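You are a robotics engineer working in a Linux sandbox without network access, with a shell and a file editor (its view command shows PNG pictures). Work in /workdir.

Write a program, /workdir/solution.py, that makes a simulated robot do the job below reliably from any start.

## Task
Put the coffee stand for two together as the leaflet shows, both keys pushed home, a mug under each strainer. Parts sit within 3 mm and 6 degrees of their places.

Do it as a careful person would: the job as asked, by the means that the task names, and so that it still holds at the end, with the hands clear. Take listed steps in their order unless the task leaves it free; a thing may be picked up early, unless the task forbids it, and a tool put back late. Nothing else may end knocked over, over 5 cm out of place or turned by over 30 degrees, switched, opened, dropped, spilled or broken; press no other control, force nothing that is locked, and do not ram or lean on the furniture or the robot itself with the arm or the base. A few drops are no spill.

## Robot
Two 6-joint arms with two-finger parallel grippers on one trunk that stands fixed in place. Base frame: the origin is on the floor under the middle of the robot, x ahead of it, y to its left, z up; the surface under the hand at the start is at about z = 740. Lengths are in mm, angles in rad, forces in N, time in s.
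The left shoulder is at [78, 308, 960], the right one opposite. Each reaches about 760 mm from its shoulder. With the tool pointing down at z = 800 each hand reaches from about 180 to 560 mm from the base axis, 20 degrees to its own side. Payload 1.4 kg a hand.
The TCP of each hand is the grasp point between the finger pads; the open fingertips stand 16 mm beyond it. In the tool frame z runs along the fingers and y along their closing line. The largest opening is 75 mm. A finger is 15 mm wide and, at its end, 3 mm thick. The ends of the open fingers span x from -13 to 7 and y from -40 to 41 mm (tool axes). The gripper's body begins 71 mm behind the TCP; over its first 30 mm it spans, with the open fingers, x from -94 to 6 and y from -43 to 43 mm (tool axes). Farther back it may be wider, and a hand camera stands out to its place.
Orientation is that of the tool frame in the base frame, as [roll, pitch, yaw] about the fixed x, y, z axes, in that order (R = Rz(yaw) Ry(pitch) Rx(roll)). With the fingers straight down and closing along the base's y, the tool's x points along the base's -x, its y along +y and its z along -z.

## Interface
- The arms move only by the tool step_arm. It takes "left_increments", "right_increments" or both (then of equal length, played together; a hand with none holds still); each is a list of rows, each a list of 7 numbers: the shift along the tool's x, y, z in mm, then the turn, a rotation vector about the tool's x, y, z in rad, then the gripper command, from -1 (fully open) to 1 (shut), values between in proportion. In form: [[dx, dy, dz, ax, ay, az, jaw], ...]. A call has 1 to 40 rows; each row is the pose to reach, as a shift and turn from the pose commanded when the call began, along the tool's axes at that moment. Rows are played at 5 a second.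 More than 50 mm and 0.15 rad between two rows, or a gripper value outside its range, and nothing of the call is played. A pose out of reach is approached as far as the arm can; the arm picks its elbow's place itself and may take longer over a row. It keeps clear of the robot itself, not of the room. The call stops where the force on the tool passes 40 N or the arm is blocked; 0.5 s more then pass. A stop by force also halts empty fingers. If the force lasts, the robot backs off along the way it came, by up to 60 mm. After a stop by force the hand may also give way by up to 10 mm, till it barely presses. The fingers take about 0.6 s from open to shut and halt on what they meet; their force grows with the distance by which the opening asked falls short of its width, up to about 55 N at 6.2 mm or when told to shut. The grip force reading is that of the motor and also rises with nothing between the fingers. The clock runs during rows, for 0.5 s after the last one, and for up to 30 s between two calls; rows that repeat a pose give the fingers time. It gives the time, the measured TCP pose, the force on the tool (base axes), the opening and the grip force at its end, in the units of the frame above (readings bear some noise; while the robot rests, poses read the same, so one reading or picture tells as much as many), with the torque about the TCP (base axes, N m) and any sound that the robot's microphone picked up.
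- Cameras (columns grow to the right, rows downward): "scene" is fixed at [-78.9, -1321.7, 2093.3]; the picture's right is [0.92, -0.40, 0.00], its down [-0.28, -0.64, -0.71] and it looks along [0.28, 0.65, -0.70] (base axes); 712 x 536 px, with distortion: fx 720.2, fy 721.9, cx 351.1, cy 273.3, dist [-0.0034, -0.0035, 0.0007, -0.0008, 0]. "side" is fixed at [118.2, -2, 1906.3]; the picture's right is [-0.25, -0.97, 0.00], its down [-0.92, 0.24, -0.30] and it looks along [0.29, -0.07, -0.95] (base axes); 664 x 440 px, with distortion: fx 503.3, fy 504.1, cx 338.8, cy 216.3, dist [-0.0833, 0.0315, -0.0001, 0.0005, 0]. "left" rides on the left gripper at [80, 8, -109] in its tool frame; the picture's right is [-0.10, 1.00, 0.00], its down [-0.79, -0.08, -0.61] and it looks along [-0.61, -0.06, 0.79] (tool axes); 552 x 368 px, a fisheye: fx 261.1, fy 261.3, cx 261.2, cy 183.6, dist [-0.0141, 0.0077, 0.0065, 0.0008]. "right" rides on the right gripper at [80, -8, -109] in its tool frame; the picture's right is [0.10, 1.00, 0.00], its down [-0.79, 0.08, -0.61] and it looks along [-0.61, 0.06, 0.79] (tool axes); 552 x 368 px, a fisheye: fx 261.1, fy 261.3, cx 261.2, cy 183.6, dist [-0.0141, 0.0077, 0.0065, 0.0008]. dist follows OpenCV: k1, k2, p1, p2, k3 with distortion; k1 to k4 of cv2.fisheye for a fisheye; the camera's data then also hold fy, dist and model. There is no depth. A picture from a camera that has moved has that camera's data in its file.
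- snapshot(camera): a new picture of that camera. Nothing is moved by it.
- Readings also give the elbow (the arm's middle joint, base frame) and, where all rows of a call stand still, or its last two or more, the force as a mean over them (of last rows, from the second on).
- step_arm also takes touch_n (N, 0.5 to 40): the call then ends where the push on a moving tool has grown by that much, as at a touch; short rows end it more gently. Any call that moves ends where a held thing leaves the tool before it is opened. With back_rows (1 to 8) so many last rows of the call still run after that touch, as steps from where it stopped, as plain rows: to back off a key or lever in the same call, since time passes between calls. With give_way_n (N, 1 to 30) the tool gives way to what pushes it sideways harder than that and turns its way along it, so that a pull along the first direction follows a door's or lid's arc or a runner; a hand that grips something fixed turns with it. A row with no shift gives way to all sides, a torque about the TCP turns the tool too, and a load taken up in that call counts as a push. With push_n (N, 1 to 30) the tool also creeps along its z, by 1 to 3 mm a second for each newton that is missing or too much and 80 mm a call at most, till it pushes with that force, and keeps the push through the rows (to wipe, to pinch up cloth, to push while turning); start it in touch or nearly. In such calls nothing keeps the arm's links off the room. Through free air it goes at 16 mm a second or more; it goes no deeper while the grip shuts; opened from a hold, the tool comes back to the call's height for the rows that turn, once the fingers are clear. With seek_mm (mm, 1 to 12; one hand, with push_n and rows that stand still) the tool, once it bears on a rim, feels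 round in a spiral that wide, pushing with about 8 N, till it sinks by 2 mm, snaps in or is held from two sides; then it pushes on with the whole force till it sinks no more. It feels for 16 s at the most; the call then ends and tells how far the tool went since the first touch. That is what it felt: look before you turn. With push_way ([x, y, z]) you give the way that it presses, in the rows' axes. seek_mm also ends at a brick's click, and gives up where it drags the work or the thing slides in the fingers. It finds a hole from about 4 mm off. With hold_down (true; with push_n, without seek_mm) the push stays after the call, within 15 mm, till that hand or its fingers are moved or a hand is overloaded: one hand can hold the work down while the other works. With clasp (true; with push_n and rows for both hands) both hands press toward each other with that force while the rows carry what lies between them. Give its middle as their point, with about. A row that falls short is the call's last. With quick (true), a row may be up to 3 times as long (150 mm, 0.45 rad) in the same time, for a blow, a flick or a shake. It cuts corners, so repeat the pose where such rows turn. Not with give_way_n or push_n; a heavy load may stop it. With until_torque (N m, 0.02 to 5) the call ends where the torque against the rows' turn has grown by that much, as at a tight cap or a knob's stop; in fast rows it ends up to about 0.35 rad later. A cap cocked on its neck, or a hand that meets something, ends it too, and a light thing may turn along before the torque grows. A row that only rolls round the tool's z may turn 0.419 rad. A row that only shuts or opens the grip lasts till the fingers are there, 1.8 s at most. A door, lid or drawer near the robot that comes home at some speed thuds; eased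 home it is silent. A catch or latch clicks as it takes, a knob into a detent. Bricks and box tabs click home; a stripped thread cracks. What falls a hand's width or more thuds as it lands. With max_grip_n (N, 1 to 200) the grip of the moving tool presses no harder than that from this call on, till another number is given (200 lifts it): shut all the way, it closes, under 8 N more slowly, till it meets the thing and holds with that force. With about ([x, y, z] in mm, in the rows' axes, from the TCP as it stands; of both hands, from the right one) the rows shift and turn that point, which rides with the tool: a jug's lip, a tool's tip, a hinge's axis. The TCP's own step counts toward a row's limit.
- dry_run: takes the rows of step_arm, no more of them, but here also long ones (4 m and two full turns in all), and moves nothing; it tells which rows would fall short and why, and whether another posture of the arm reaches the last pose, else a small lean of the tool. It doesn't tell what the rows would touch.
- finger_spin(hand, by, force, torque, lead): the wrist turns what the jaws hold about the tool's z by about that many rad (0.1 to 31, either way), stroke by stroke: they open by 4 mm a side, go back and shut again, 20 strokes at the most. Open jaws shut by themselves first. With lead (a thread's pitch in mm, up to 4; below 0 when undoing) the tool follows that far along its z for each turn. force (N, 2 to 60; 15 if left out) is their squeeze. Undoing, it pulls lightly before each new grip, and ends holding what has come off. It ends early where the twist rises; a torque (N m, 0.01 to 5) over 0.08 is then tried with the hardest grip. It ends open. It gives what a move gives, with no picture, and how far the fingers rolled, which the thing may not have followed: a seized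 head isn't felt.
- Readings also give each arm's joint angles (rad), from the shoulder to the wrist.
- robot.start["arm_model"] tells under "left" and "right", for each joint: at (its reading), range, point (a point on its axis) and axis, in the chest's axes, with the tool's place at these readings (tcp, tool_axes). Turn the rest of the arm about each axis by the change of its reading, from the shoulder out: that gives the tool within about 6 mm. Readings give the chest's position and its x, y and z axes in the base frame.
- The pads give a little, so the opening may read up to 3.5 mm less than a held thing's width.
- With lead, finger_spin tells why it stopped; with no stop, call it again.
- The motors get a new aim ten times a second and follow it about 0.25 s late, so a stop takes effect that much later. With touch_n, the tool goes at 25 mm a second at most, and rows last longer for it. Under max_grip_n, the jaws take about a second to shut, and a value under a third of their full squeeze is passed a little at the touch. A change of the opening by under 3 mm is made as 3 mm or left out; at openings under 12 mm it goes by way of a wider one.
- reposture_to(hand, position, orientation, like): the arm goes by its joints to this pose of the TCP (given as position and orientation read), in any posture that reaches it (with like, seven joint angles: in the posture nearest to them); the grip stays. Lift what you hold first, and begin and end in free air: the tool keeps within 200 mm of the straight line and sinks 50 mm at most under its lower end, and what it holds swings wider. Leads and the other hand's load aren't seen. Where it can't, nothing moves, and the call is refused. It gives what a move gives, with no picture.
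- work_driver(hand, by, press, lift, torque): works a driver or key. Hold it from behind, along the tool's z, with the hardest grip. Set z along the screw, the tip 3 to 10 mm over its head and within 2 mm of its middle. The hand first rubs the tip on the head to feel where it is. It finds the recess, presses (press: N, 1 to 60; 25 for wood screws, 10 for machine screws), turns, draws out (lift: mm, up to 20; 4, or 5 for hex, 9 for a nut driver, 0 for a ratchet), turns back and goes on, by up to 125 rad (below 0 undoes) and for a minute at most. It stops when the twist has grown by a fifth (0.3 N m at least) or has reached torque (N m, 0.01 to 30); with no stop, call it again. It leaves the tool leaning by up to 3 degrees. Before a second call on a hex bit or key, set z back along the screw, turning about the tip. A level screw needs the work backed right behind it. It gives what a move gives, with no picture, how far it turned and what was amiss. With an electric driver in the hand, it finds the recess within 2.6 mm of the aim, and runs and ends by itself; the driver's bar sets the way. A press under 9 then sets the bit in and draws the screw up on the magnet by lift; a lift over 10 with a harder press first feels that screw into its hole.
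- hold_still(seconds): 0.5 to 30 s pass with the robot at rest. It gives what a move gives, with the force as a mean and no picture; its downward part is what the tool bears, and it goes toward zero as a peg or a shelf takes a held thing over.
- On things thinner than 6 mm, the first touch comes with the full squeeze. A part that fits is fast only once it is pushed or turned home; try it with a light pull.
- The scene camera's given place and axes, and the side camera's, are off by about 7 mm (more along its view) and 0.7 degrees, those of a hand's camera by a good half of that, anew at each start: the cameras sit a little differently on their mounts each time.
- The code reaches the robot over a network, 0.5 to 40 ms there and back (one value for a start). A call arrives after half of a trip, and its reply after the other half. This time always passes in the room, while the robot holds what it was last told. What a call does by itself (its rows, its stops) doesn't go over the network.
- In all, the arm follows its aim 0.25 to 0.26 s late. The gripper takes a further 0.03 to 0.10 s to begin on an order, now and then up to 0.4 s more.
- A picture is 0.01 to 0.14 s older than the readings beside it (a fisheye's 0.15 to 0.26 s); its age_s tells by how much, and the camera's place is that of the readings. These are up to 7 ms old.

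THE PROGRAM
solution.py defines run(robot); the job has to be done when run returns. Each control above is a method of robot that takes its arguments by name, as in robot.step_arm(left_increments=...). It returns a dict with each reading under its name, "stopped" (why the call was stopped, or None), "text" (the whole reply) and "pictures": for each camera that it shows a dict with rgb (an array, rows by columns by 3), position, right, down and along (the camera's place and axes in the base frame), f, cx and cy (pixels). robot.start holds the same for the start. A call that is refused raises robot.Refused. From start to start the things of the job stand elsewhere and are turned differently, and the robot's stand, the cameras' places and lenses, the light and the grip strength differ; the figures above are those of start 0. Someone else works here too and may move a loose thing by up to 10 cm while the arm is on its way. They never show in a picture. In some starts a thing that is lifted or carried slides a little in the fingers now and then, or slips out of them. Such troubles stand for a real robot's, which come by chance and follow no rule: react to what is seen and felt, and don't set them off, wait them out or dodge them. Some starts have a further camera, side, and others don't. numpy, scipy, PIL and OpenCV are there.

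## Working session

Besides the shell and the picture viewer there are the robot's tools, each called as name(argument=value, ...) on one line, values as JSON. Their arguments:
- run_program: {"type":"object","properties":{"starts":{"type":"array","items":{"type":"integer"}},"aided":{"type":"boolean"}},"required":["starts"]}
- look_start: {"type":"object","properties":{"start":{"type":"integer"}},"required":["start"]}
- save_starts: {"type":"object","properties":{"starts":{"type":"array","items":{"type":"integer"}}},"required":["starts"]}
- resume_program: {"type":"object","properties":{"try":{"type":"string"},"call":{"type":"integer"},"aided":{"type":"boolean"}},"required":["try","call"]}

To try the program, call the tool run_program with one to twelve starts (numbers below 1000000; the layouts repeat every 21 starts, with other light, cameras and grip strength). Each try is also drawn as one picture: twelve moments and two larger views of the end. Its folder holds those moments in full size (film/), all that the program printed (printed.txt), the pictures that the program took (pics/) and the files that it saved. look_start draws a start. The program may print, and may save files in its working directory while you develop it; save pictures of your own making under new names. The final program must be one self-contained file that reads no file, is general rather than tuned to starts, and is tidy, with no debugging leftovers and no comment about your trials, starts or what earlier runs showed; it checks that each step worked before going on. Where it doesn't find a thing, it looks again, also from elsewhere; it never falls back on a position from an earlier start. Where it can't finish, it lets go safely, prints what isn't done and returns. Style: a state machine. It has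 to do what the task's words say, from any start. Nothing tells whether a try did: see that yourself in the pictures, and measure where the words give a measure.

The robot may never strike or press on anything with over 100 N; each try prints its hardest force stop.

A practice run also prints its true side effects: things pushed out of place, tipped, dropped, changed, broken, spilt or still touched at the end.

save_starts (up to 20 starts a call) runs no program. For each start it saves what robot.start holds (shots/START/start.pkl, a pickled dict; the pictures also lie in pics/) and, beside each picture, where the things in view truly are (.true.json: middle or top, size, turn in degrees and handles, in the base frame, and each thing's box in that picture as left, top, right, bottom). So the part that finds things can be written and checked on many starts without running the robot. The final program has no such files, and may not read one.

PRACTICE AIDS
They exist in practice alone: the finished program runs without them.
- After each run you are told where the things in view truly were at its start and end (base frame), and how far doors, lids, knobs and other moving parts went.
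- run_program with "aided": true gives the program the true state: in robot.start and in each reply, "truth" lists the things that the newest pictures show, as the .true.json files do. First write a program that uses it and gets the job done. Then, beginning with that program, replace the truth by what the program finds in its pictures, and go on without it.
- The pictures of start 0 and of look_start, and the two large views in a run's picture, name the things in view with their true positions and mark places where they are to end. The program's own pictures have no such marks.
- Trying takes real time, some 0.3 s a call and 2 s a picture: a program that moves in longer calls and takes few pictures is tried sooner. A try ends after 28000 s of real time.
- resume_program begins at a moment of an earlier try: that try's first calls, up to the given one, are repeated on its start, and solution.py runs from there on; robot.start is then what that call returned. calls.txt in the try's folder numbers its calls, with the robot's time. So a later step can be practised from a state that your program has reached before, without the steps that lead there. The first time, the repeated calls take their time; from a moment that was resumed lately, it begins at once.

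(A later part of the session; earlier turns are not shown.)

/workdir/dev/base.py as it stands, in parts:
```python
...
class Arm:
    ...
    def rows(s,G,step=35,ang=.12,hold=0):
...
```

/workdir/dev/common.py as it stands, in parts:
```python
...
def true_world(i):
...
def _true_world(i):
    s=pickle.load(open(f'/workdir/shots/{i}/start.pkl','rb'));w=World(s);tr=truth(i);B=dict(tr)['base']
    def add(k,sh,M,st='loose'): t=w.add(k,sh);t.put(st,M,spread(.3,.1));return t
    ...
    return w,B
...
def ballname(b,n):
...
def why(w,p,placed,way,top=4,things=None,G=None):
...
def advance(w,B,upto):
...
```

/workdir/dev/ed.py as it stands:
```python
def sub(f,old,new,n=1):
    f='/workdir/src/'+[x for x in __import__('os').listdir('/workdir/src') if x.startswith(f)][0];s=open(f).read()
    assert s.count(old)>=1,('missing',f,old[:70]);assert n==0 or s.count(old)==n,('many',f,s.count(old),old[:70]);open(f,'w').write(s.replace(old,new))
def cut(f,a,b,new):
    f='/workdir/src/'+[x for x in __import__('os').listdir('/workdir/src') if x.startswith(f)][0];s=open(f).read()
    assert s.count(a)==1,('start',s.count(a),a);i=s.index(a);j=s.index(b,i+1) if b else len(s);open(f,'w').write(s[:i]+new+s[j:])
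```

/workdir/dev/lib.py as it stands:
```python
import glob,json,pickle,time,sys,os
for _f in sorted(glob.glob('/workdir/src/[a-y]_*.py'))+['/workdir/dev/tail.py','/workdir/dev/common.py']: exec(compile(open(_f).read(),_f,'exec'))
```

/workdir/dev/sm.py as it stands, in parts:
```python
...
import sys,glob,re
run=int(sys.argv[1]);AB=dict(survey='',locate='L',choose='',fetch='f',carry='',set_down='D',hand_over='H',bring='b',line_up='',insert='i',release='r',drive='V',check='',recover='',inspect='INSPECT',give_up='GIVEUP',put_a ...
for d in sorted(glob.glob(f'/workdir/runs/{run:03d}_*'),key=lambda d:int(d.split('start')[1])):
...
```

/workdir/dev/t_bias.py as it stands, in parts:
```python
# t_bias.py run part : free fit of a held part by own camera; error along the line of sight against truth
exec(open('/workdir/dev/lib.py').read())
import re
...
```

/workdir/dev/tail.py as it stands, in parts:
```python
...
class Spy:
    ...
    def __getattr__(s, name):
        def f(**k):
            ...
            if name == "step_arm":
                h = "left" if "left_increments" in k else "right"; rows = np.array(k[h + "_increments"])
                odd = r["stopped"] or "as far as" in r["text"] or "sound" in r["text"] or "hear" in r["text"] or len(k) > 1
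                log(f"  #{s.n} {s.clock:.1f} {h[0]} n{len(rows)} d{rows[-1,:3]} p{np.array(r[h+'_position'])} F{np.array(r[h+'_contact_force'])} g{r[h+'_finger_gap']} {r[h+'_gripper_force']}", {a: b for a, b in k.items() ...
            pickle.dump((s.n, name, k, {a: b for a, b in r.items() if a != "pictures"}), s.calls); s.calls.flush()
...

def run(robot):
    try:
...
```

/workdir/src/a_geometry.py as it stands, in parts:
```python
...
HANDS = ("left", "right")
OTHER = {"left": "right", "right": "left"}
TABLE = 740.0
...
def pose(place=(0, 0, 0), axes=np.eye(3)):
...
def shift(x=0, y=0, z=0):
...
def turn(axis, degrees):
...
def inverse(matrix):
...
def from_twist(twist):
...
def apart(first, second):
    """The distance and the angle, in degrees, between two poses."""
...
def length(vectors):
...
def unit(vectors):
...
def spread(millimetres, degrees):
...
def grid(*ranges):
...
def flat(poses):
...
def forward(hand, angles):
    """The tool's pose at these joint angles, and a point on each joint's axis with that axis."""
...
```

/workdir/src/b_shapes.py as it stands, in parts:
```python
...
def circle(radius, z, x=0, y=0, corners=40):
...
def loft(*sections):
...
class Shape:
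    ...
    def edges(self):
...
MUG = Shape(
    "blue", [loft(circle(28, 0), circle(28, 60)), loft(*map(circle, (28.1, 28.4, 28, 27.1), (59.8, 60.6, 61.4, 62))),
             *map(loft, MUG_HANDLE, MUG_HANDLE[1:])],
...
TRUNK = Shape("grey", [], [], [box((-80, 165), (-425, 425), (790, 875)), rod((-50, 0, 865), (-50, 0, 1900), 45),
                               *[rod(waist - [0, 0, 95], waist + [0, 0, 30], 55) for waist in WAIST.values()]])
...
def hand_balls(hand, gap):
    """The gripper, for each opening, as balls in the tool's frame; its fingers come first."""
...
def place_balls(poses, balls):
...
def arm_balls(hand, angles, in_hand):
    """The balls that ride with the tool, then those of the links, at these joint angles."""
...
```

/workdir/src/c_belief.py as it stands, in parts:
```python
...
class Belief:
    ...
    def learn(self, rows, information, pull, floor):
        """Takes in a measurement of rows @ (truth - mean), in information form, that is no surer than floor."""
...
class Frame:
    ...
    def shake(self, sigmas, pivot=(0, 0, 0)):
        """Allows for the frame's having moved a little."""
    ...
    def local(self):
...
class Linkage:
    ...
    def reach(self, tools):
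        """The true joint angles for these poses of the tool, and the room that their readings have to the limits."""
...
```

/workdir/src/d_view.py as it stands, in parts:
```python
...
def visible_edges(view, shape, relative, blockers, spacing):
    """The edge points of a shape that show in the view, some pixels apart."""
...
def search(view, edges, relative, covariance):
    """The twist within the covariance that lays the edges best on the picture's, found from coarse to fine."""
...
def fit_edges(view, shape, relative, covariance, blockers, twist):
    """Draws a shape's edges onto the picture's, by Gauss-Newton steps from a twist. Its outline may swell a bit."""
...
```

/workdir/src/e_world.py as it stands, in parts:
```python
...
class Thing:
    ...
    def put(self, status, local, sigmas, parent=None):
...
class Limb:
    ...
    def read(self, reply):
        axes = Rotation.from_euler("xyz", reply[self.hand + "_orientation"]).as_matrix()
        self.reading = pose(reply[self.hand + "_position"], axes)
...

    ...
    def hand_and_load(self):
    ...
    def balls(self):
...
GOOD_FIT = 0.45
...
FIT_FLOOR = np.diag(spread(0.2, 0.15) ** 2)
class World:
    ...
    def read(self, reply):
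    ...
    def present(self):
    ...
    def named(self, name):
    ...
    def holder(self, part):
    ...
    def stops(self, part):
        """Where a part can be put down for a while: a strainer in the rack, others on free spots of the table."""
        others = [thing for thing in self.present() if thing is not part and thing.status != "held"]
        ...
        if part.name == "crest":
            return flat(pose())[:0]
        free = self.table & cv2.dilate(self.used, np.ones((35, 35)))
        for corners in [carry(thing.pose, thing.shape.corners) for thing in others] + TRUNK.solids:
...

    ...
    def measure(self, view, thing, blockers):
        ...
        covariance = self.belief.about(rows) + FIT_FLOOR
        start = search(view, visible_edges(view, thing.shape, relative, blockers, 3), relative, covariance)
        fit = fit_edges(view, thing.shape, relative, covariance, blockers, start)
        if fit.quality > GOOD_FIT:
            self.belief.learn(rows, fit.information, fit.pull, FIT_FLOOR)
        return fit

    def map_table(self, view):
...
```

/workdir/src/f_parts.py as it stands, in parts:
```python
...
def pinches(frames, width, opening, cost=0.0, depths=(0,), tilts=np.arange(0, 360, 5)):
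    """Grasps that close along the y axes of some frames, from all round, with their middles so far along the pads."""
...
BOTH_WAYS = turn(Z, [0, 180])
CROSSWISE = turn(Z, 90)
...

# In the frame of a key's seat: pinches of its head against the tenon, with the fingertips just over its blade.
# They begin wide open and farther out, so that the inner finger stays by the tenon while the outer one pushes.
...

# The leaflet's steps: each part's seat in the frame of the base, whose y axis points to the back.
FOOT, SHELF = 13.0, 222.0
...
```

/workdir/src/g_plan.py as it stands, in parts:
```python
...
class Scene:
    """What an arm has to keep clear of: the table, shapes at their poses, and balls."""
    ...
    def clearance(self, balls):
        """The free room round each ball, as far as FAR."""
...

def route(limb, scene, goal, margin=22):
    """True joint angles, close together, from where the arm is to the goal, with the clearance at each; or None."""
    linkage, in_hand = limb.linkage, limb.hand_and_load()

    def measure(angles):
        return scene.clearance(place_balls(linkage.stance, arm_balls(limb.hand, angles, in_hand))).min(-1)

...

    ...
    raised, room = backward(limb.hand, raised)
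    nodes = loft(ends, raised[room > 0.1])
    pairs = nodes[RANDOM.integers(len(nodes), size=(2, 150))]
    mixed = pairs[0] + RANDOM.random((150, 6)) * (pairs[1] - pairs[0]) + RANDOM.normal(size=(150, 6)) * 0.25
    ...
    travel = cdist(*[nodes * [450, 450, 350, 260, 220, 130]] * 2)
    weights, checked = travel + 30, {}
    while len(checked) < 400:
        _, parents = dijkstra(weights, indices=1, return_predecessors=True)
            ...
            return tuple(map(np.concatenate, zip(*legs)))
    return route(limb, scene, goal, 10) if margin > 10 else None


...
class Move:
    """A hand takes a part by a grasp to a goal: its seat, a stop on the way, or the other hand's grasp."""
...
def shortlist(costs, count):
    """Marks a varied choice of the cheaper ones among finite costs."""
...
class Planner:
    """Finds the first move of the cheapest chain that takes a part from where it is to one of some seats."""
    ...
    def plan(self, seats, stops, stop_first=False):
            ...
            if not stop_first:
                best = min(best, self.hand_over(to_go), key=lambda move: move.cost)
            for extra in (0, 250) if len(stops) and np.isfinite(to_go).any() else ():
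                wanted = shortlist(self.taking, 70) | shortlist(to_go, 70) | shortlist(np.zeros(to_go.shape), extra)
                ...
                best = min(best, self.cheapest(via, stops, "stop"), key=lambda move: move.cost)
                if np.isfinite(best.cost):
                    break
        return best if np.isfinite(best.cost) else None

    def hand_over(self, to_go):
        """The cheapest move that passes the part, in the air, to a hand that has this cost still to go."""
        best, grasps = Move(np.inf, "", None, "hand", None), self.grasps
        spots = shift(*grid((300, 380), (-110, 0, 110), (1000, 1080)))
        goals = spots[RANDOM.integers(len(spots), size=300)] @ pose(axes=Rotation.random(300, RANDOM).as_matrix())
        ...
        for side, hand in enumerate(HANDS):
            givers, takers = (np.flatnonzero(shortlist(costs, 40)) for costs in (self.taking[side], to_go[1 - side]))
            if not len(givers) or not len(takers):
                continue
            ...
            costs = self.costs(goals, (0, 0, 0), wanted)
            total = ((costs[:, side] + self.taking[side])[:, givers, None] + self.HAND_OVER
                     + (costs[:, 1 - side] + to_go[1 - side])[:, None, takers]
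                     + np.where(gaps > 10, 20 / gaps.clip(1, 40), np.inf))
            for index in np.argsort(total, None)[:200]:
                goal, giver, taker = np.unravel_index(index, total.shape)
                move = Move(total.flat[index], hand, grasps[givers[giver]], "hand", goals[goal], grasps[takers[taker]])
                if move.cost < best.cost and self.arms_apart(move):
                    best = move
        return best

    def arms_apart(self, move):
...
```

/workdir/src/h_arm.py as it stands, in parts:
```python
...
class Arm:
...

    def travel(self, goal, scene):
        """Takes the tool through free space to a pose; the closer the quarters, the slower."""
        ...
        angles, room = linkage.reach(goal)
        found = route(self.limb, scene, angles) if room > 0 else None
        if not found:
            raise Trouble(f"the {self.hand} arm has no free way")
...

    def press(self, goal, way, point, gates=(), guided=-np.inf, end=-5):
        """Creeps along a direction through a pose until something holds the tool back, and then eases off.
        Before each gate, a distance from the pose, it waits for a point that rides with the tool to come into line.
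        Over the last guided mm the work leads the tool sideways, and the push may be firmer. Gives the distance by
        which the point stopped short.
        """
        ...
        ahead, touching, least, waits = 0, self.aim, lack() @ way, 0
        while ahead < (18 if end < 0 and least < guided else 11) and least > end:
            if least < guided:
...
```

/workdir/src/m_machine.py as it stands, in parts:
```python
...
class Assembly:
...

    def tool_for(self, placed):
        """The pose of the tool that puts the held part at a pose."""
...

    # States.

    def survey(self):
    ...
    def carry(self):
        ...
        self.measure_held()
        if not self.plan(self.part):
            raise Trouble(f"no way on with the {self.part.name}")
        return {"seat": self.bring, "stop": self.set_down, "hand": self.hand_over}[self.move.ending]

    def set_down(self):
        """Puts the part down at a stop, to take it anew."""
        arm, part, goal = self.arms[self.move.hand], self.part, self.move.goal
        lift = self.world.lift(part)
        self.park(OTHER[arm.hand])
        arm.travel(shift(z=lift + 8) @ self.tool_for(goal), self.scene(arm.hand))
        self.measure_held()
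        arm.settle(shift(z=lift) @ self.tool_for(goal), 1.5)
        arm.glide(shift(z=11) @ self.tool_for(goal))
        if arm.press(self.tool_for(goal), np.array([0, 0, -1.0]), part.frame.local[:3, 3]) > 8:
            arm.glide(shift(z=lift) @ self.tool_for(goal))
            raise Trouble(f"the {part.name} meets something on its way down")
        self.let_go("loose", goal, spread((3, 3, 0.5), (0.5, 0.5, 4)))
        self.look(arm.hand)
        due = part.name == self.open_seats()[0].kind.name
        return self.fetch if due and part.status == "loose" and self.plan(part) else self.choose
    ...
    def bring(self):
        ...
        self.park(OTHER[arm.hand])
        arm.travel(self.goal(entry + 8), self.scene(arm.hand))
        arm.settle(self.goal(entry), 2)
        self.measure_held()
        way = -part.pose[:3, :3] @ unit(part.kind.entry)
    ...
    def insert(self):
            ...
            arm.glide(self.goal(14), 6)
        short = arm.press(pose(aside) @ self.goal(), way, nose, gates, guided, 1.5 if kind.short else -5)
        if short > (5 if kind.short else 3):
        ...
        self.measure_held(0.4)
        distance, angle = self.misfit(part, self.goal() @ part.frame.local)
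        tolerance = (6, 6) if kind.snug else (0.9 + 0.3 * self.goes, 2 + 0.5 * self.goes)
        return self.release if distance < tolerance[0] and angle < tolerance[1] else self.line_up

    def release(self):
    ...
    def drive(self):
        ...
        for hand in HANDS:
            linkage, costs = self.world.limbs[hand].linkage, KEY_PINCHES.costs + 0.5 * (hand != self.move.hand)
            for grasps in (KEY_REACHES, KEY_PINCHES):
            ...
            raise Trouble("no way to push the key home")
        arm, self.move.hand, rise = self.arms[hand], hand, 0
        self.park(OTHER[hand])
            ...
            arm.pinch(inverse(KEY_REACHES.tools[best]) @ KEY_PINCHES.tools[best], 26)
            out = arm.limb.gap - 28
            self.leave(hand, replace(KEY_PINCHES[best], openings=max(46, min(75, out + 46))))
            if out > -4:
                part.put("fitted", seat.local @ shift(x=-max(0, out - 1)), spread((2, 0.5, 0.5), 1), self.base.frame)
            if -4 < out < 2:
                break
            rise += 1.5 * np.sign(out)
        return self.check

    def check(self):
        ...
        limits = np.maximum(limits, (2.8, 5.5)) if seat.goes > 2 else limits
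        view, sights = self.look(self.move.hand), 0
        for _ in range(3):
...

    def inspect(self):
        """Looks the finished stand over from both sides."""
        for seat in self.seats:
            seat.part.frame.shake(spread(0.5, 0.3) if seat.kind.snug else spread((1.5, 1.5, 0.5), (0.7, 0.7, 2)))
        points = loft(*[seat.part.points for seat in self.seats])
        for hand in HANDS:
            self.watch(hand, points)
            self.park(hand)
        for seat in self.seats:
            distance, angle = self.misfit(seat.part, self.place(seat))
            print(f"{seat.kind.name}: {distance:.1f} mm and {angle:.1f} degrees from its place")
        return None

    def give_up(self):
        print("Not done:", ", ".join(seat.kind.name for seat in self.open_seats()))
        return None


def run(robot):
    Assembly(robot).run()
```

```bash
cd /workdir; ls runs/016_start9 runs/016_start9/film | head -40 | tr '\n' ' '; for s in 14 2 4 10 13 12 16 8; do grep -B1 -m1 "^Traceback" runs/016_start$s/log.txt | head -1 | cut -c1-120;  grep "^PLAN key" runs/016_start$s/log.txt | tail -1; done
```

```text
runs/016_start9: calls.pkl calls.txt ck film film.png log.txt ov pics printed.txt solution.py  runs/016_start9/film: 00_0s.png 01_42s.png 02_100s.png 03_141s.png 04_196s.png 05_269s.png 06_417s.png 07_575s.png 08_707s.png 09_825s.png 10_1017s.png 11_1172s.png   #437 520.6 l n14 d[ -0.  -17.5   0. ] p[440.  133.1 991.4] F[-1.8  1.4  0.9] g28.8 53.2  
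PLAN key 0.1s left w18 tcp[-17.4  -0.3  23.4] z[ 0.29 -0.01 -0.96] > seat [442.6 146.2 962.9] cost 1.8
  #412 493.1 l n14 d[  0.  -17.5   0. ] p[492.  129.3 995.7] F[-1.5  1.5 -0.6] g29.0 53.6  
PLAN key 0.0s left w24 tcp[-20.9  -4.6  20.7] z[ 0.27  0.24 -0.93] > seat [499.1 141.2 962.3] cost 3.0
  #470 609.6 r n14 d[  0.  -17.5  -0. ] p[ 439.4 -112.7  993.3] F[1.1 0.9 2.3] g29.0 52.1  
PLAN key 0.0s right w18 tcp[-9.7  0.1 18.3] z[-0.59  0.   -0.81] > seat [ 439.6 -108.3  962.6] cost 1.9
  #476 559.5 l n14 d[  0.  -17.5   0. ] p[490.8  81.4 994.1] F[-1.2  0.9  0.1] g28.9 54.1  
PLAN key 0.0s left w18 tcp[-19.1  -0.2  20.5] z[ 0.43 -0.   -0.9 ] > seat [493.8  93.6 962.9] cost 1.7
  #388 472.7 l n14 d[  0.  -17.5   0. ] p[ 436.    22.8 1004. ] F[-1.   2.2 -0.8] g28.9 51.4  
PLAN key 0.0s left w18 tcp[-20.2   0.4  19. ] z[ 0.64 -0.02 -0.77] > seat [443.8  43.8 962.7] cost 2.0
  #854 945.1 l n14 d[  0.  -17.5   0. ] p[440.8 129.3 995.7] F[-0.4  0.8  1.5] g28.8 51.5  
PLAN key 0.0s left w18 tcp[-16.8   0.   24.1] z[ 0.23 -0.02 -0.97] > seat [440.6 146.6 962.6] cost 1.8
PLAN key 0.1s None
  #871 968.4 r n14 d[ 0.  17.5  0. ] p[ 440.4 -386.5  996. ] F[ 1.5 -0.1  1.6] g29.0 50.0  
PLAN key 1.7s right w24 tcp[-21.7   5.4  17.9] z[ 0.43 -0.4  -0.81] > seat [ 441.9 -392.6  962.7] cost 4.0
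```

```bash
cd /workdir; export OMP_NUM_THREADS=1; python3 - <<'E'
exec(open('/workdir/dev/ed.py').read())
sub('b','''"blue", [loft(circle(28, 0), circle(28, 60)),''','''"blue", [loft(circle(27.7, 0.5), circle(27.7, 60)),''')
sub('e','''        start = search(view, visible_edges(view, thing.shape, relative, blockers, 3), relative, covariance)
        fit = fit_edges(view, thing.shape, relative, covariance, blockers, start)
        if fit.quality > GOOD_FIT:
            self.belief.learn(rows, fit.information, fit.pull, FIT_FLOOR)
        return fit
''','''        edges = visible_edges(view, thing.shape, relative, blockers, 3)
        fit = fit_edges(view, thing.shape, relative, covariance, blockers, search(view, edges, relative, covariance))
        if fit.quality > GOOD_FIT and len(edges) > 3:
            # A thing's distance is judged by its size in the picture, which is the rougher the smaller it is.
            sight = edges.points.mean(0) - inverse(relative)[:3, 3]
            depth = np.r_[0.4 * sight / length(edges.points.std(0)), np.zeros(3)]
            self.belief.learn(rows, fit.information, fit.pull, FIT_FLOOR + np.outer(depth, depth))
        return fit
''')
sub('e','''            return flat(pose())[:0]
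''','''            return self.named("holder")[0].pose @ shift(z=4) @ BOTH_WAYS
''')
sub('e','a strainer in the rack, others on free spots of the table.','a strainer or the crest in its rest, others on the table.')
cut('f',"# In the frame of a key's seat","# The leaflet's steps",'''# In the frame of a key's seat: pinches of its head against the tenon. They lean, so that the inner fingertip is
# over the blade and the outer one low on the head. They begin wide open and farther out, so that the inner finger
# stays by the tenon while the outer one pushes.
PINCH_LINE = shift(4, 0, 22.5) @ turn(Y, -9)
KEY_PINCHES = pinches(PINCH_LINE @ shift(-14.5) @ CROSSWISE, 29.5, 46, 0, (13,), np.arange(100, 261, 10))
KEY_PINCHES.costs += 2 * (1 + KEY_PINCHES.tools[:, Z, Z])
KEY_REACHES = replace(KEY_PINCHES, tools=pose(-17.5 * PINCH_LINE[:3, X]) @ KEY_PINCHES.tools,
                      openings=np.full(len(KEY_PINCHES), 75.0))

''')
sub('h','guided=-np.inf, end=-5):','guided=-np.inf, end=-5, lead=11):')
sub('h','''Over the last guided mm the work leads the tool sideways, and the push may be firmer. Gives the distance by
        which the point stopped short.''','''Over the last guided mm the work leads the tool sideways, and the push may be firmer. The command runs ahead
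        of the tool by the lead at most. Gives the distance by which the point stopped short.''')
sub('h','while ahead < (18 if end < 0 and least < guided else 11) and least > end:','while ahead < (18 if least < guided else lead) and least > end:')
sub('m','''        short = arm.press(pose(aside) @ self.goal(), way, nose, gates, guided, 1.5 if kind.short else -5)''',
'''        lead = 10 + min(self.goes, 4) * kind.snug + (not kind.snug)
        short = arm.press(pose(aside) @ self.goal(), way, nose, gates, guided, 1.5 if kind.short else -5, lead)''')
sub('m','''        distance, angle = self.misfit(part, self.goal() @ part.frame.local)
        tolerance = (6, 6) if kind.snug else (0.9 + 0.3 * self.goes, 2 + 0.5 * self.goes)
        return self.release if distance < tolerance[0] and angle < tolerance[1] else self.line_up
''','''        goal = self.goal() @ part.frame.local
        distance, angle = self.misfit(part, pose(0.5 * way * ((part.pose - goal)[:3, 3] @ way)) @ goal)
        tolerance = (6, 6) if kind.snug else (1.3 + 0.2 * self.goes + 0.6 * (kind.name == "dish"), 2.5 + 0.4 * self.goes)
        return self.release if distance < tolerance[0] and angle < tolerance[1] else self.line_up
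''')
sub('m','''            out = arm.limb.gap - 28
            self.leave(hand, replace(KEY_PINCHES[best], openings=max(46, min(75, out + 46))))
            if out > -4:
                part.put("fitted", seat.local @ shift(x=-max(0, out - 1)), spread((2, 0.5, 0.5), 1), self.base.frame)
            if -4 < out < 2:
                break
            rise += 1.5 * np.sign(out)
''','''            out = arm.limb.gap - KEY_PINCHES.widths[best]
            self.leave(hand, replace(KEY_PINCHES[best], openings=np.clip(out + 46, 46, 75)))
            if out > -5:
                part.put("fitted", seat.local @ shift(x=-max(0, out)), spread((3, 0.5, 0.5), 1), self.base.frame)
            if -5 < out < 1.5:
                break
            rise += 2 * np.sign(out)
''')
sub('m','''        if not self.plan(self.part):
            raise Trouble(f"no way on with the {self.part.name}")
''','''        if not self.plan(self.part) and not self.plan_stop():
            raise Trouble(f"no way on with the {self.part.name}")
''')
sub('m','''    def tool_for(self, placed):''','''    def plan_stop(self):
        """Plans to put the held part down wherever that is easiest."""
        part, stops = self.part, self.world.stops(self.part)
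        scene = Scene([thing for thing in self.world.present() if thing is not part])
        scene.leeway, self.move, self.troubles = 1, None, self.troubles + 1
        if len(stops):
            planner = Planner(self.world, part, scene)
            costs = planner.costs(stops, (0, 0, self.world.lift(part)), np.isfinite(planner.taking))
            move = planner.cheapest(costs, stops, "stop")
            self.move = move if np.isfinite(move.cost) else None
        return self.move

    def tool_for(self, placed):''')
cut('m','    def inspect(self):','def run(robot):','''    def inspect(self):
        """Looks the finished stand over from both sides, and takes up again what has shifted and can be got at."""
        for seat in self.seats:
            seat.part.frame.shake(spread(0.5, 0.3) if seat.kind.snug else spread((1.5, 1.5, 0.5), (0.7, 0.7, 2)))
        points = loft(*[seat.part.points for seat in self.seats])
        for hand in HANDS:
            self.watch(hand, points)
            self.park(hand)
        for seat in self.seats[::-1]:
            distance, angle = self.misfit(seat.part, self.place(seat))
            if distance > 2.8 or angle > 5.5:
                if seat.kind.name in ("strainer", "crest", "key", "mug") and seat.goes < 4:
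                    self.part, self.seat, seat.part, seat.goes = seat.part, seat, None, seat.goes + 1
                    return self.check
                print(f"Not done: a {seat.kind.name} is {distance:.0f} mm and {angle:.0f} degrees from its place.")
        return None

    def give_up(self):
        """Puts down what a hand holds, draws the hands back, and tells what is left to do."""
        for step in (self.put_away, *[partial(self.park, hand) for hand in HANDS]):
            try:
                step()
            except (Trouble, self.robot.Refused) as trouble:
                print("Trouble:", trouble)
        print("Not done:", ", ".join(seat.kind.name for seat in self.open_seats()))
        return None

    def put_away(self):
        limb = self.part and self.world.holder(self.part)
        if limb and self.plan_stop():
            self.lower()
        elif limb:
            self.arms[limb.hand].press(pose([0, 0, TABLE - limb.pose[Z, 3]]) @ limb.pose, DOWN, (0, 0, 0))
            self.let_go("loose", self.part.pose, spread(5, 5))


''')
sub('m','''        """Puts the part down at a stop, to take it anew."""
        arm, part, goal = self.arms[self.move.hand], self.part, self.move.goal
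        lift = self.world.lift(part)
        self.park(OTHER[arm.hand])
        arm.travel(shift(z=lift + 8) @ self.tool_for(goal), self.scene(arm.hand))
        self.measure_held()
        arm.settle(shift(z=lift) @ self.tool_for(goal), 1.5)
        arm.glide(shift(z=11) @ self.tool_for(goal))
        if arm.press(self.tool_for(goal), np.array([0, 0, -1.0]), part.frame.local[:3, 3]) > 8:
            arm.glide(shift(z=lift) @ self.tool_for(goal))
            raise Trouble(f"the {part.name} meets something on its way down")
        self.let_go("loose", goal, spread((3, 3, 0.5), (0.5, 0.5, 4)))
        self.look(arm.hand)
''','''        """Puts the part down at a stop, to take it anew."""
        part = self.part
        self.lower()
        self.look(self.move.hand)
''')
sub('m','''    # States.
''','''    def lower(self):
        """Leaves the held part at the stop that is planned."""
        arm, part, goal = self.arms[self.move.hand], self.part, self.move.goal
        lift = self.world.lift(part)
        self.park(OTHER[arm.hand])
        arm.travel(shift(z=lift + 8) @ self.tool_for(goal), self.scene(arm.hand))
        self.measure_held()
        arm.settle(shift(z=lift) @ self.tool_for(goal), 1.5)
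        arm.glide(shift(z=20 if part.name == "crest" else 11) @ self.tool_for(goal))
        if arm.press(self.tool_for(goal), DOWN, part.frame.local[:3, 3]) > 8:
            arm.glide(shift(z=lift) @ self.tool_for(goal))
            raise Trouble(f"the {part.name} meets something on its way down")
        self.let_go("loose", goal, spread((3, 3, 0.5), (0.5, 0.5, 4)))

    # States.
''')
sub('m','''        view, sights = self.look(self.move.hand), 0''','''        view, sights = self.look(self.move.hand if self.move else "left"), 0''')
sub('m','''costs = self.world.limbs[hand].linkage, KEY_PINCHES.costs + 0.5 * (hand != self.move.hand)''','''costs = self.world.limbs[hand].linkage, KEY_PINCHES.costs''')
sub('m','''        arm, self.move.hand, rise = self.arms[hand], hand, 0''','''        arm, self.move, rise = self.arms[hand], Move(cost, hand, KEY_PINCHES[best], "seat", self.place(seat)), 0''')
E
sed -n 1,32p src/a_geometry.py
```

```text
"""Puts the coffee stand for two together, in the order that its leaflet shows.

The parts are known by their shapes. Their outlines are fitted to the pictures, and a Kalman filter draws from
these fits where the parts are and how far the arms and cameras are off their readings. A planner picks the
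grasps, with a set-down or a hand-over where one grasp can't take a part to its place. A state machine carries
the plan out and checks every step. Lengths are in mm; poses are 4 x 4 matrices, often in stacks.
"""
import itertools
from dataclasses import dataclass, replace
from functools import cached_property

import cv2
import numpy as np
from scipy.sparse.csgraph import dijkstra
from scipy.spatial import ConvexHull
from scipy.spatial.distance import cdist
from scipy.spatial.transform import Rotation

HANDS = ("left", "right")
OTHER = {"left": "right", "right": "left"}
TABLE = 740.0
X, Y, Z = 0, 1, 2
RANDOM = np.random.default_rng(0)


# ---------------------------------------------------------------------------------------------------- poses

def pose(place=(0, 0, 0), axes=np.eye(3)):
    place, axes = np.asarray(place, float), np.asarray(axes, float)
    matrix = np.zeros(np.broadcast_shapes(place.shape[:-1], axes.shape[:-2]) + (4, 4))
    matrix[..., :3, :3], matrix[..., :3, 3], matrix[..., 3, 3] = axes, place, 1
    return matrix
```

```bash
cd /workdir; export OMP_NUM_THREADS=1; python3 - <<'E'
exec(open('/workdir/dev/ed.py').read())
sub('a','import cached_property','import cached_property, partial')
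sub('a','X, Y, Z = 0, 1, 2\n','X, Y, Z = 0, 1, 2\nDOWN = np.array([0, 0, -1.0])\n')
sub('h','(18 if least < guided else lead)','(18 if end < 0 and least < guided else lead)')
E
cat > dev/t_dry.py <<'E'
# t_dry.py [starts] : the state machine on an exact fake robot, looks stubbed; FROM=name starts at that step
exec(open('/workdir/dev/lib.py').read())
from types import SimpleNamespace as NS
Assembly.enter,Assembly.plan=_enter,_plan
class Fake:
    class Refused(Exception): pass
    def __init__(s,start): s.start=start;s.r={k:v for k,v in start.items() if k!='pictures'};s.n=0;s.width={h:0 for h in HANDS}
    def step_arm(s,**k):
        h='left' if 'left_increments' in k else 'right';rows=np.array(k[h+'_increments']);s.n+=1
        P=from_twist(np.r_[np.zeros((1,6)),rows[:,:6]]);d,a=apart(P[:-1],P[1:]);assert len(rows)<=40 and d.max()<50 and a.max()<8.6,(len(rows),d.max(),a.max())
        T=pose(s.r[h+'_position'],Rotation.from_euler('xyz',s.r[h+'_orientation']).as_matrix())@P[-1]
        s.r[h+'_position']=T[:3,3];s.r[h+'_orientation']=Rotation.from_matrix(T[:3,:3]).as_euler('xyz')
        s.r[h+'_finger_gap']=max((1-rows[-1,6])*37.5,s.width[h]);return dict(s.r,stopped=None,text='')
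def look(m,camera,fingers=False):
    m.robot.looks+=1;return NS(fits={t:NS(quality=.8) for t in m.world.present()},frame=m.world.cameras[camera],fisheye=camera in HANDS)
def press(a,goal,way,point,*x,**k): a.glide(goal);a.settle(goal,.1);return 0
_ci=Assembly.close_in
def close_in(m,hand,grasp,target): m.robot.width[hand]=0;_ci(m,hand,grasp,target);m.robot.width[hand]=29 if m.part.status=='fitted' else grasp.widths-.5
def enter(m,state):
    n=state.__name__
    if n in ('fetch','hand_over','set_down','drive','inspect','recover','give_up') : m.txt+=' '+(f'{m.part.name}:{m.move.hand[0]}{m.move.grasp.widths:.0f}({m.move.cost:.0f})' if n=='fetch' else n)
    try: return state()
    except Trouble as e: m.txt+=f' [{n}: {e}]';raise
Assembly.look,Arm.press,Assembly.close_in,Assembly.enter,Assembly.PATIENCE=look,press,close_in,enter,6
import io,contextlib
for i in (map(int,sys.argv[1:]) if sys.argv[1:] else range(20)):
    t0=time.time();s=pickle.load(open(f'/workdir/shots/{i}/start.pkl','rb'));r=Fake(s);r.looks=0;m=Assembly(r);w,B=true_world(i);m.txt=''
    m.world=w;m.base=w.named('base')[0];m.arms={h:Arm(r,w,h) for h in HANDS}
    for t in w.things: t.confirmed=True
    for seat in m.seats if os.environ.get('FROM') else ():
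        if seat.kind.name==os.environ['FROM']: break
        seat.part=next(t for t in w.named(seat.kind.name) if t.status=='loose');seat.part.put('fitted',seat.local,spread(.3,.1),m.base.frame)
    o=io.StringIO()
    try:
        with contextlib.redirect_stdout(o): m.run(m.choose)
    except Exception: m.txt+='\n'+traceback.format_exc()[-700:]
    print(i,f'{time.time()-t0:.0f}s {r.n}c {r.looks}l',m.txt,'|',[l for l in o.getvalue().splitlines() if not l.startswith('Trouble')] or '',flush=True)
E
(FROM=key timeout 560 python3 dev/t_dry.py 0 1 2 3 4 5 6 7 8 9 > tmp/d1.txt 2>&1 &  FROM=key timeout 560 python3 dev/t_dry.py 10 11 12 13 14 15 16 17 18 19 > tmp/d2.txt 2>&1; wait); cat tmp/d1.txt tmp/d2.txt | cut -c1-520
```

```text
0 20s 348c 69l  key:l18(5) drive key:l18(11) set_down key:r24(6) drive crest:l8(4) strainer:r12(6) set_down strainer:r12(2) strainer:r12(6) set_down strainer:r12(2) inspect | 
1 16s 354c 69l  key:l24(7) drive key:l18(8) set_down key:r18(3) drive crest:l8(2) strainer:r12(6) set_down strainer:l12(2) strainer:r12(6) set_down strainer:r12(2) inspect | 
2 28s 352c 71l  key:l24(7) drive key:l18(8) set_down [set_down: the left arm has no free way] recover set_down [set_down: the left arm has no free way] recover set_down key:r18(3) drive crest:l8(4) strainer:r12(6) set_down strainer:r12(2) strainer:r12(6) set_down strainer:r12(2) inspect | 
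3 14s 372c 72l  key:l18(3) drive key:l18(11) set_down key:r24(6) drive crest:l8(11) hand_over strainer:r12(6) set_down strainer:r12(2) strainer:r12(6) set_down strainer:r12(2) inspect | 
4 32s 419c 86l  key:l18(8) set_down key:r18(3) drive key:l8(12) [fetch: the left arm has no free way] recover key:l8(15) [fetch: the left arm has no free way] recover key:l8(17) set_down key:r18(3) drive crest:r8(10) hand_over strainer:r12(6) set_down strainer:r12(2) strainer:r12(6) set_down strainer:r12(2) inspect | 
5 6s 135c 32l  key:l18(4) drive key:l18(11) set_down key:r24(6) drive [choose: no way to bring a crest to its place] recover [choose: no way to bring a crest to its place] give_up | ['Not done: crest, strainer, strainer']
6 10s 259c 57l  key:l24(7) drive key:l24(11) set_down key:l18(3) drive crest:l8(3) strainer:r12(8) set_down strainer:r12(2) [choose: no way to bring a strainer to its place] recover [choose: no way to bring a strainer to its place] give_up | ['Not done: strainer']
7 15s 323c 65l  key:l18(3) drive key:l18(5) drive crest:l8(3) strainer:r12(6) set_down strainer:l12(2) strainer:r12(6) set_down strainer:r12(2) inspect | 
8 12s 347c 68l  key:r24(6) drive key:r18(3) drive crest:r8(10) hand_over strainer:r12(6) set_down strainer:r12(2) strainer:r12(6) set_down strainer:r12(2) inspect | 
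9 1s 35c 9l  key:l18(4) [bring: the left arm has no free way] recover [bring: the left arm has no free way] recover [bring: the left arm has no free way] recover [bring: the left arm has no free way] recover [bring: the left arm has no free way] recover [bring: the left arm has no free way] give_up | ['Not done: key, key, crest, strainer, strainer']
10 16s 348c 69l  key:l18(3) drive key:l18(11) set_down key:r24(6) drive crest:l8(4) strainer:r12(6) set_down strainer:r12(2) strainer:r12(6) set_down strainer:r12(2) inspect | 
11 4s 85c 21l  key:l18(8) set_down key:r18(3) drive [choose: no way to bring a key to its place] recover [choose: no way to bring a key to its place] give_up | ['Not done: key, crest, strainer, strainer']
12 12s 353c 69l  key:l18(3) drive key:l24(12) set_down key:r18(3) drive crest:l8(2) strainer:r12(6) set_down strainer:r12(2) strainer:r12(6) set_down strainer:r12(2) inspect | 
13 32s 350c 72l  key:l18(3) drive key:l18(9) set_down key:r18(4) [bring: the right arm has no free way] recover [bring: the right arm has no free way] recover [bring: the right arm has no free way] recover drive crest:l8(3) strainer:r12(6) set_down strainer:r12(2) strainer:r12(7) set_down strainer:r12(2) inspect | 
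14 22s 384c 73l  key:l18(8) set_down key:l18(3) drive key:l18(9) set_down key:r18(3) drive crest:l8(2) strainer:r12(6) set_down strainer:r12(2) strainer:r12(7) set_down strainer:r12(2) inspect | 
15 13s 319c 65l  key:l18(3) drive key:r18(6) drive crest:l8(4) strainer:r12(6) set_down strainer:r12(2) strainer:r12(6) set_down strainer:r12(2) inspect | 
16 43s 382c 77l  key:l18(8) set_down key:l18(3) drive key:l18(10) set_down [set_down: the left arm has no free way] recover set_down [set_down: the left arm has no free way] recover set_down [set_down: the left arm has no free way] recover set_down [set_down: the left arm has no free way] recover set_down key:r18(4) drive crest:l8(3) strainer:r12(6) set_down strainer:r12(2) strainer:r12(6) set_down strainer:r12(2) inspect | 
17 21s 381c 72l  key:r18(3) drive key:l18(9) set_down key:r18(3) drive crest:r8(10) hand_over strainer:r12(6) set_down strainer:r12(2) strainer:r12(6) set_down strainer:r12(2) inspect | 
18 17s 346c 69l  key:l18(3) drive key:l18(8) set_down key:r18(3) drive crest:l8(4) strainer:r12(6) set_down strainer:r12(2) strainer:r12(6) set_down strainer:r12(2) inspect | 
19 20s 348c 69l  key:l24(6) drive key:l18(8) set_down key:r18(3) drive crest:l8(2) strainer:r12(6) set_down strainer:r12(2) strainer:r12(6) set_down strainer:r12(2) inspect | 
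```

```bash
cd /workdir; export OMP_NUM_THREADS=1
python3 - <<'E'
s=open('dev/t_dry.py').read()
s=s.replace("import io,contextlib",'''_travel=Arm.travel
def travel(a,goal,scene):
    try: _travel(a,goal,scene)
    except Trouble:
        if os.environ.get('WHY'):
            L=a.limb.linkage;q,room=L.reach(goal);out=f'{a.hand} room {room:.2f}'
            for nm,ang in (('from',L.true_angles),('to',q)):
                Bs=place_balls(L.stance,arm_balls(a.hand,ang,a.limb.hand_and_load()));C=scene.clearance(Bs);b=C.argmin();nh=len(hand_balls(a.hand,0.));nl=len(a.limb.hand_and_load())
                d={t.name:t.shape.distance(carry(inverse(t.pose),Bs[b:b+1,:3]))[0] for t in a.world.present() if t is not a.limb.held};d['table']=Bs[b,2]-TABLE;d['trunk']=TRUNK.distance(Bs[b:b+1,:3])[0];d['arm']=(length(scene.balls[:,:3]-Bs[b,:3])-scene.balls[:,3]).min()
                out+=f" | {nm} {forward(a.hand,ang)[0][:3,3].round()} J{np.degrees(ang).round()} {C[b]:.1f} {'load' if nh<=b<nl else ballname(b if b<nh else b-nl+nh,len(C)-nl+nh)}/{min(d,key=d.get)}"
            print(out,file=sys.stderr)
        raise
Arm.travel=travel
import io,contextlib''')
open('dev/t_dry.py','w').write(s)
E
(WHY=1 FROM=key python3 dev/t_dry.py 9 2 4 2>&1 | cut -c1-260 > tmp/d1.txt &  WHY=1 FROM=key python3 dev/t_dry.py 13 16 2>&1 | cut -c1-260 > tmp/d2.txt; wait); cat tmp/d1.txt tmp/d2.txt | sed -E 's/ +/ /g; s/\. / /g' | uniq -w 60; grep -B8 "no free way" runs/016_start13/log.txt | grep -E "PLAN|TROUB"
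```

```text
left room -0.02 | from [300 329 782.] J[ 28 14 147 17 -45 87.] 24.0 load/table | to [ 444 -134 991.] J[-42 62 14 70 -32 38.] 10.5 load/board
9 5s 36c 9l key:l18(4) [bring: the left arm has no free way] recover [bring: the left arm has no free way] recover [bring: the left arm has no free way] recover [bring: the left arm has no free way] recover [bring: the left arm has no free way] recover [bring
left room 0.90 | from [543 437 785.] J[16 57 64 44 0 -0.] 22.4 fing-46/crest | to [334 -68 793.] J[-53 46 83 37 2 -9.] 26.4 wrist/board
2 31s 352c 70l key:l24(7) drive key:l18(8) set_down [set_down: the left arm has no free way] recover set_down key:r18(3) drive crest:l8(4) strainer:r12(6) set_down strainer:r12(2) strainer:r12(6) set_down strainer:r12(2) inspect | 
left room 0.17 | from [ 200 490 1020.] J[ 54 -16 109 67 1 -1.] 30.0 fing-18/trunk | to [575 35 778.] J[-40 75 45 50 34 108.] 9.1 wrist/board
4 38s 121c 41l key:l18(8) set_down key:r18(3) drive key:l8(13) [fetch: the left arm has no free way] recover key:l8(15) [fetch: the left arm has no free way] recover key:l8(16) [fetch: the left arm has no free way] recover key:l8(19) [fetch: the left arm has 
13 24s 348c 69l key:l18(3) drive key:l18(9) set_down key:r18(4) drive crest:l8(3) strainer:r12(6) set_down strainer:r12(2) strainer:r12(6) set_down strainer:r12(2) inspect | 
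left room 0.88 | from [642 148 783.] J[-15 64 55 25 2 -3.] 23.9 load/table | to [266 -47 791.] J[-56 26 124 -3 -13 20.] 30.0 fing-18/table
16 25s 379c 74l key:l18(8) set_down key:l18(3) drive key:l18(10) set_down [set_down: the left arm has no free way] recover set_down key:r18(4) drive crest:l8(3) strainer:r12(6) set_down strainer:r12(2) strainer:r12(6) set_down strainer:r12(2) inspect | 
PLAN post 0.0s left w50 tcp[ 11.9   0.1 120. ] z[-0.81 -0.   -0.58] > seat [ 443.7 -224.9  754.1] cost 1.2
TROUBLE the left arm has no free way
PLAN post 0.0s left w50 tcp[ 12.4   0.1 120.6] z[-0.81 -0.01 -0.59] > seat [ 443.8 -224.9  754.1] cost 3.2
TROUBLE the left arm has no free way
```

```bash
cd /workdir; export OMP_NUM_THREADS=1; python3 - <<'E'
exec(open('/workdir/dev/ed.py').read())
sub('g','def route(limb, scene, goal, margin=22):','def route(limb, scene, goal, margin, stride):')
sub('g','''with the clearance at each; or None."""''','''with the clearance at each; or None.

    The way keeps a margin, except near its ends, and prefers legs that are shorter than the stride.
    """''')
sub('g','''    nodes = loft(ends, raised[room > 0.1])
''','''    folded = np.repeat(ends, 18, 0)
    folded[:, 1:4] = np.tile(np.radians(np.transpose(grid((-20, 5, 30), (60, 100, 140), (20, 70)))), (2, 1))
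    nodes = loft(ends, raised[room > 0.1], folded)
''')
sub('g','weights, checked = travel + 30, {}','weights, checked = travel * (1 + travel / stride) + 30, {}')
sub('g','''    return route(limb, scene, goal, 10) if margin > 10 else None
''','''    return None
''')
sub('h','''        found = route(self.limb, scene, angles) if room > 0 else None
''','''        tries = ((22, np.inf), (18, 200), (12, 100), (8, 100)) if room > 0 else ()
        found = next(filter(None, (route(self.limb, scene, angles, *terms) for terms in tries)), None)
''')
sub('g','while len(checked) < 400:','while len(checked) < 250:')
sub('h','''    def travel(self, goal, scene):''','''    def first_in_reach(self, *goals):
        return next((goal for goal in goals if self.limb.linkage.reach(goal)[1] > 0.03), goals[-1])

    def travel(self, goal, scene):''')
sub('m','''        arm.travel(self.goal(entry + 8), self.scene(arm.hand))
        arm.settle(self.goal(entry), 2)
''','''        standoffs = [self.goal(back) for back in (entry + 8, entry, part.kind.engagement + 7)]
        arm.travel(arm.first_in_reach(*standoffs), self.scene(arm.hand))
        arm.settle(arm.first_in_reach(*standoffs[1:]), 2)
''')
sub('m','''        arm.travel(shift(z=lift + 8) @ self.tool_for(goal), self.scene(arm.hand))''',
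'''        arm.travel(arm.first_in_reach(*shift(z=[lift + 8, lift]) @ self.tool_for(goal)), self.scene(arm.hand))''')
E
cat > dev/t_why.py <<'E'
exec(open('/workdir/dev/lib.py').read())
np.set_printoptions(precision=2,suppress=True,linewidth=200)
for a in sys.argv[1:]:
    i,name,what=a.split(':');w,B=true_world(int(i));seats=advance(w,B,name);print('==',a,'base',B[:2,3])
    for p,s in zip(w.named(name),seats):
        if what=='take': print(' at',p.pose[:3,3].round(),'yaw',np.degrees(np.arctan2(p.pose[1,0],p.pose[0,0])).round());why(w,p,p.pose,(0,0,w.lift(p)),2)
        else:
            for t in p.kind.twins[:2]: g=s@t@pose(p.kind.short*unit(p.kind.entry));print(' seat',g[:3,3].round());why(w,p,g,g[:3,:3]@p.kind.entry,2)
E
(WHY=1 FROM=key python3 dev/t_dry.py 9 2 4 2>&1 | cut -c1-260 > tmp/d1.txt &  WHY=1 FROM=key python3 dev/t_dry.py 16 2>&1 | cut -c1-260 > tmp/d2.txt; python3 dev/t_why.py 5:crest:seat 6:strainer:take 11:key:take 11:crest:take >> tmp/d2.txt;  wait); cat tmp/d1.txt tmp/d2.txt | sed -E 's/ +/ /g; s/\. / /g' | uniq -w 60
```

```text
9 15s 322c 65l key:l18(4) drive key:l18(3) drive crest:l8(2) strainer:r12(6) set_down strainer:r12(2) strainer:r12(6) set_down strainer:r12(2) inspect | 
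2 15s 350c 69l key:l24(7) drive key:l18(8) set_down key:r18(3) drive crest:l8(4) strainer:r12(6) set_down strainer:r12(2) strainer:r12(6) set_down strainer:r12(2) inspect | 
4 26s 405c 76l key:l18(8) set_down key:r18(3) drive key:l8(12) set_down key:r18(3) drive crest:r8(10) hand_over strainer:r12(6) set_down strainer:r12(2) strainer:r12(6) set_down strainer:r12(2) inspect | 
16 26s 382c 73l key:l18(8) set_down key:l18(3) drive key:l18(10) set_down key:r18(4) drive crest:l8(3) strainer:r12(6) set_down strainer:r12(2) strainer:r12(6) set_down strainer:r12(2) inspect | 
== 5:crest:seat base [ 495 -200.]
 seat [ 538 -200 946.]
 left 61 w8 tcp [-7 0 53.] z [ 0 -1 -0.09] J [-35 63 43 -7 -55 7.] room 0.15 clear 0.5 (0, 0) cam board
 left 61 w8 tcp [-27 0 47.] z [ 0 -1 -0.09] J [-33 59 52 -12 -57 8.] room 0.35 clear 0.5 (1, 0) cam board
 right no IK, best room -0.02 [ 0.12 -0.02 0.06]
 seat [ 538 -200 946.]
 left 61 w8 tcp [ 7 0 53.] z [-0 -1 -0.09] J [-35 63 43 -7 -55 7.] room 0.15 clear 0.5 (0, 0) cam board
 left 61 w8 tcp [27 0 48.] z [-0 -0.98 -0.17] J [-34 61 43 4 -55 15.] room 0.14 clear 0.5 (0, 0) cam board
 right no IK, best room -0.02 [ 0.12 -0.02 0.06]
== 6:strainer:take base [385 456.]
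 at [664 131 767.] yaw 45.0
 left 33 w12 tcp [ -0 -66 86.] z [ 0.67 -0.55 -0.49] J [-15 66 52 5 -21 24.] room 0.18 clear 3.9 (0, 0) stalk rack
 left 33 w12 tcp [ 0 -54 85.] z [ 0.66 -0.66 -0.34] J [-11 63 65 -14 -31 13.] room 0.64 clear 3.4 (0, 0) fing2 rack
 right 43 w12 tcp [ -6 -69 85.] z [ 0.81 0.56 -0.17] J [ 25 86 37 -23 10 86.] room 0.17 clear 6.3 (0, 0) fing-46 rack
 right 43 w12 tcp [ -6 -69 84.] z [0.82 0.57 0 ] J [ 25 94 32 -35 10 90.] room 0.11 clear 3.6 (0, 0) fing-62 rack
 at [731 199 767.] yaw 45.0
 left 6 w12 tcp [ -2 -66 85.] z [ 0.94 -0.15 -0.32] J [-17 75 47 -13 7 64.] room 0.27 clear -10.5 (0, 0) fing-32 rack
 left 6 w12 tcp [ -3 -67 85.] z [ 0.96 0.05 -0.26] J [-20 83 36 -12 22 70.] room 0.13 clear -15.8 (0, 0) fing-46 rack
 right no IK, best room -1.12 [-1.12 -1.06 -1.07]
== 11:key:take base [ 421 -279.]
 at [492 124 740.] yaw -50.0
 left 299 w18 tcp [-22 0 22.] z [ 0 -0 -1.] J [-23 61 63 56 -0 27.] room 0.50 clear 4.3 (0, 0) fing14 table
 left 299 w24 tcp [-17 1 22.] z [-0 -0 -1.] J [-26 56 72 52 -0 66.] room 0.57 clear 4.3 (0, 0) fing14 table
 right 55 w24 tcp [-11 -5 19.] z [ 0.02 0.57 -0.82] J [ 41 77 34 43 25 -41.] room 0.11 clear 1.2 (0, 0) fing14 table
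 right 55 w24 tcp [-10 -5 19.] z [ 0.02 0.64 -0.77] J [ 40 71 48 31 28 -40.] room 0.36 clear 1.0 (0, 0) fing14 table
 at [ 760 -332 740.] yaw -50.0
 left no IK, best room -2.65 [-2.65 -2.57 -2.62]
 right 33 w24 tcp [-22 -6 17.] z [ 0.76 -0.11 -0.64] J [-0 81 36 14 -6 5.] room 0.16 clear -17.9 (0, 0) upper board
 right 33 w24 tcp [-20 -4 15.] z [ 0.76 -0.11 -0.64] J [-1 83 32 15 -6 5.] room 0.11 clear -22.0 (0, 0) upper board
== 11:crest:take base [ 421 -279.]
 at [750 -71 744.] yaw -45.0
 left no IK, best room 0.04 [0.04 0.14 0.08]
 right no IK, best room -1.09 [-1.09 -1.03 -1.07]
```

```bash
cd /workdir; export OMP_NUM_THREADS=1; python3 - <<'E'
exec(open('/workdir/dev/ed.py').read())
sub('g','''                best = min(best, self.hand_over(to_go), key=lambda move: move.cost)
''','''                best = min(best, self.hand_over(self.taking, to_go)[0], key=lambda move: move.cost)
''')
sub('g','''                if np.isfinite(best.cost):
                    break
        return best''','''                if np.isfinite(best.cost):
                    break
            if not np.isfinite(best.cost) and not stop_first:
                best = self.hand_over(self.taking, self.hand_over(np.zeros(to_go.shape), to_go, 120)[1])[0]
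        return best''')
sub('g','''    def hand_over(self, to_go):
        """The cheapest move that passes the part, in the air, to a hand that has this cost still to go."""
        best, grasps = Move(np.inf, "", None, "hand", None), self.grasps
''','''    def hand_over(self, so_far, to_go, count=40):
        """The cheapest move that passes the part, in the air, from grasps with these costs so far to grasps with
        these still to go; and for each giving grasp the cost of going on in that way."""
        best, grasps, onward = Move(np.inf, "", None, "hand", None), self.grasps, np.full(to_go.shape, np.inf)
''')
sub('g','''            givers, takers = (np.flatnonzero(shortlist(costs, 40)) for costs in (self.taking[side], to_go[1 - side]))
''','''            givers, takers = np.flatnonzero(shortlist(so_far[side], count)), np.flatnonzero(shortlist(to_go[1 - side], 40))
''')
sub('g','(costs[:, side] + self.taking[side])','(costs[:, side] + so_far[side])')
sub('g','''            for index in np.argsort(total, None)[:200]:
''','''            onward[side, givers] = total.min((0, 2))
            for index in np.argsort(total, None)[:200]:
''')
sub('g','''                    best = move
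        return best
''','''                    best = move
        return best, onward
''')
E
(WHY=1 FROM=crest python3 dev/t_dry.py 5 5 5 2>&1 | cut -c1-360 > tmp/d1.txt; WHY=1 python3 dev/t_dry.py 0 17 2>&1 | cut -c1-660 >> tmp/d1.txt ) &  WHY=1 python3 dev/t_dry.py 11 3 2>&1 | cut -c1-660 > tmp/d2.txt;  wait; cat tmp/d1.txt tmp/d2.txt | sed -E 's/ +/ /g; s/\. / /g'
```

```text
5 21s 263c 49l crest:l8(16) hand_over hand_over strainer:r12(6) set_down strainer:r12(2) strainer:r12(6) set_down strainer:r12(2) inspect | 
5 12s 262c 50l crest:l8(17) hand_over [carry: no way on with the crest] recover hand_over strainer:r12(6) set_down strainer:r12(2) strainer:r12(6) set_down strainer:r12(2) inspect | 
5 10s 267c 49l crest:l8(16) hand_over hand_over strainer:r12(6) set_down strainer:r12(2) strainer:r12(6) set_down strainer:r12(2) inspect | 
0 80s 708c 152l dish:r70(2) dish:r4(12) set_down dish:r70(3) mug:r56(2) mug:r56(2) board:r65(15) set_down post:l50(8) set_down post:l50(2) post:l50(8) set_down post:r50(3) board:r65(7) key:l18(5) drive key:l18(11) set_down key:r24(6) drive crest:l8(4) strainer:r12(6) set_down strainer:r12(2) strainer:r12(6) set_down strainer:r12(2) inspect | 
17 2s 36c 13l dish:r70(3) [choose: no way to bring a dish to its place] recover [choose: no way to bring a dish to its place] give_up | ['Not done: dish, mug, mug, post, post, board, key, key, crest, strainer, strainer']
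11 45s 364c 93l dish:r70(3) dish:r70(2) mug:r56(2) mug:r56(2) post:r50(8) hand_over post:l50(10) hand_over board:r40(4) key:l18(8) set_down key:r18(3) drive [choose: no way to bring a key to its place] recover [choose: no way to bring a key to its place] give_up | ['Not done: key, crest, strainer, strainer']
3 37s 689c 150l dish:r70(2) dish:r70(9) set_down dish:r70(2) mug:l56(2) mug:r56(2) post:l50(7) set_down post:l50(2) post:l50(8) set_down post:l50(3) board:r40(6) key:l18(3) drive key:l18(11) set_down key:r24(6) drive crest:l8(11) hand_over strainer:r12(6) set_down strainer:r12(2) strainer:r12(6) set_down strainer:r12(2) inspect | 
```

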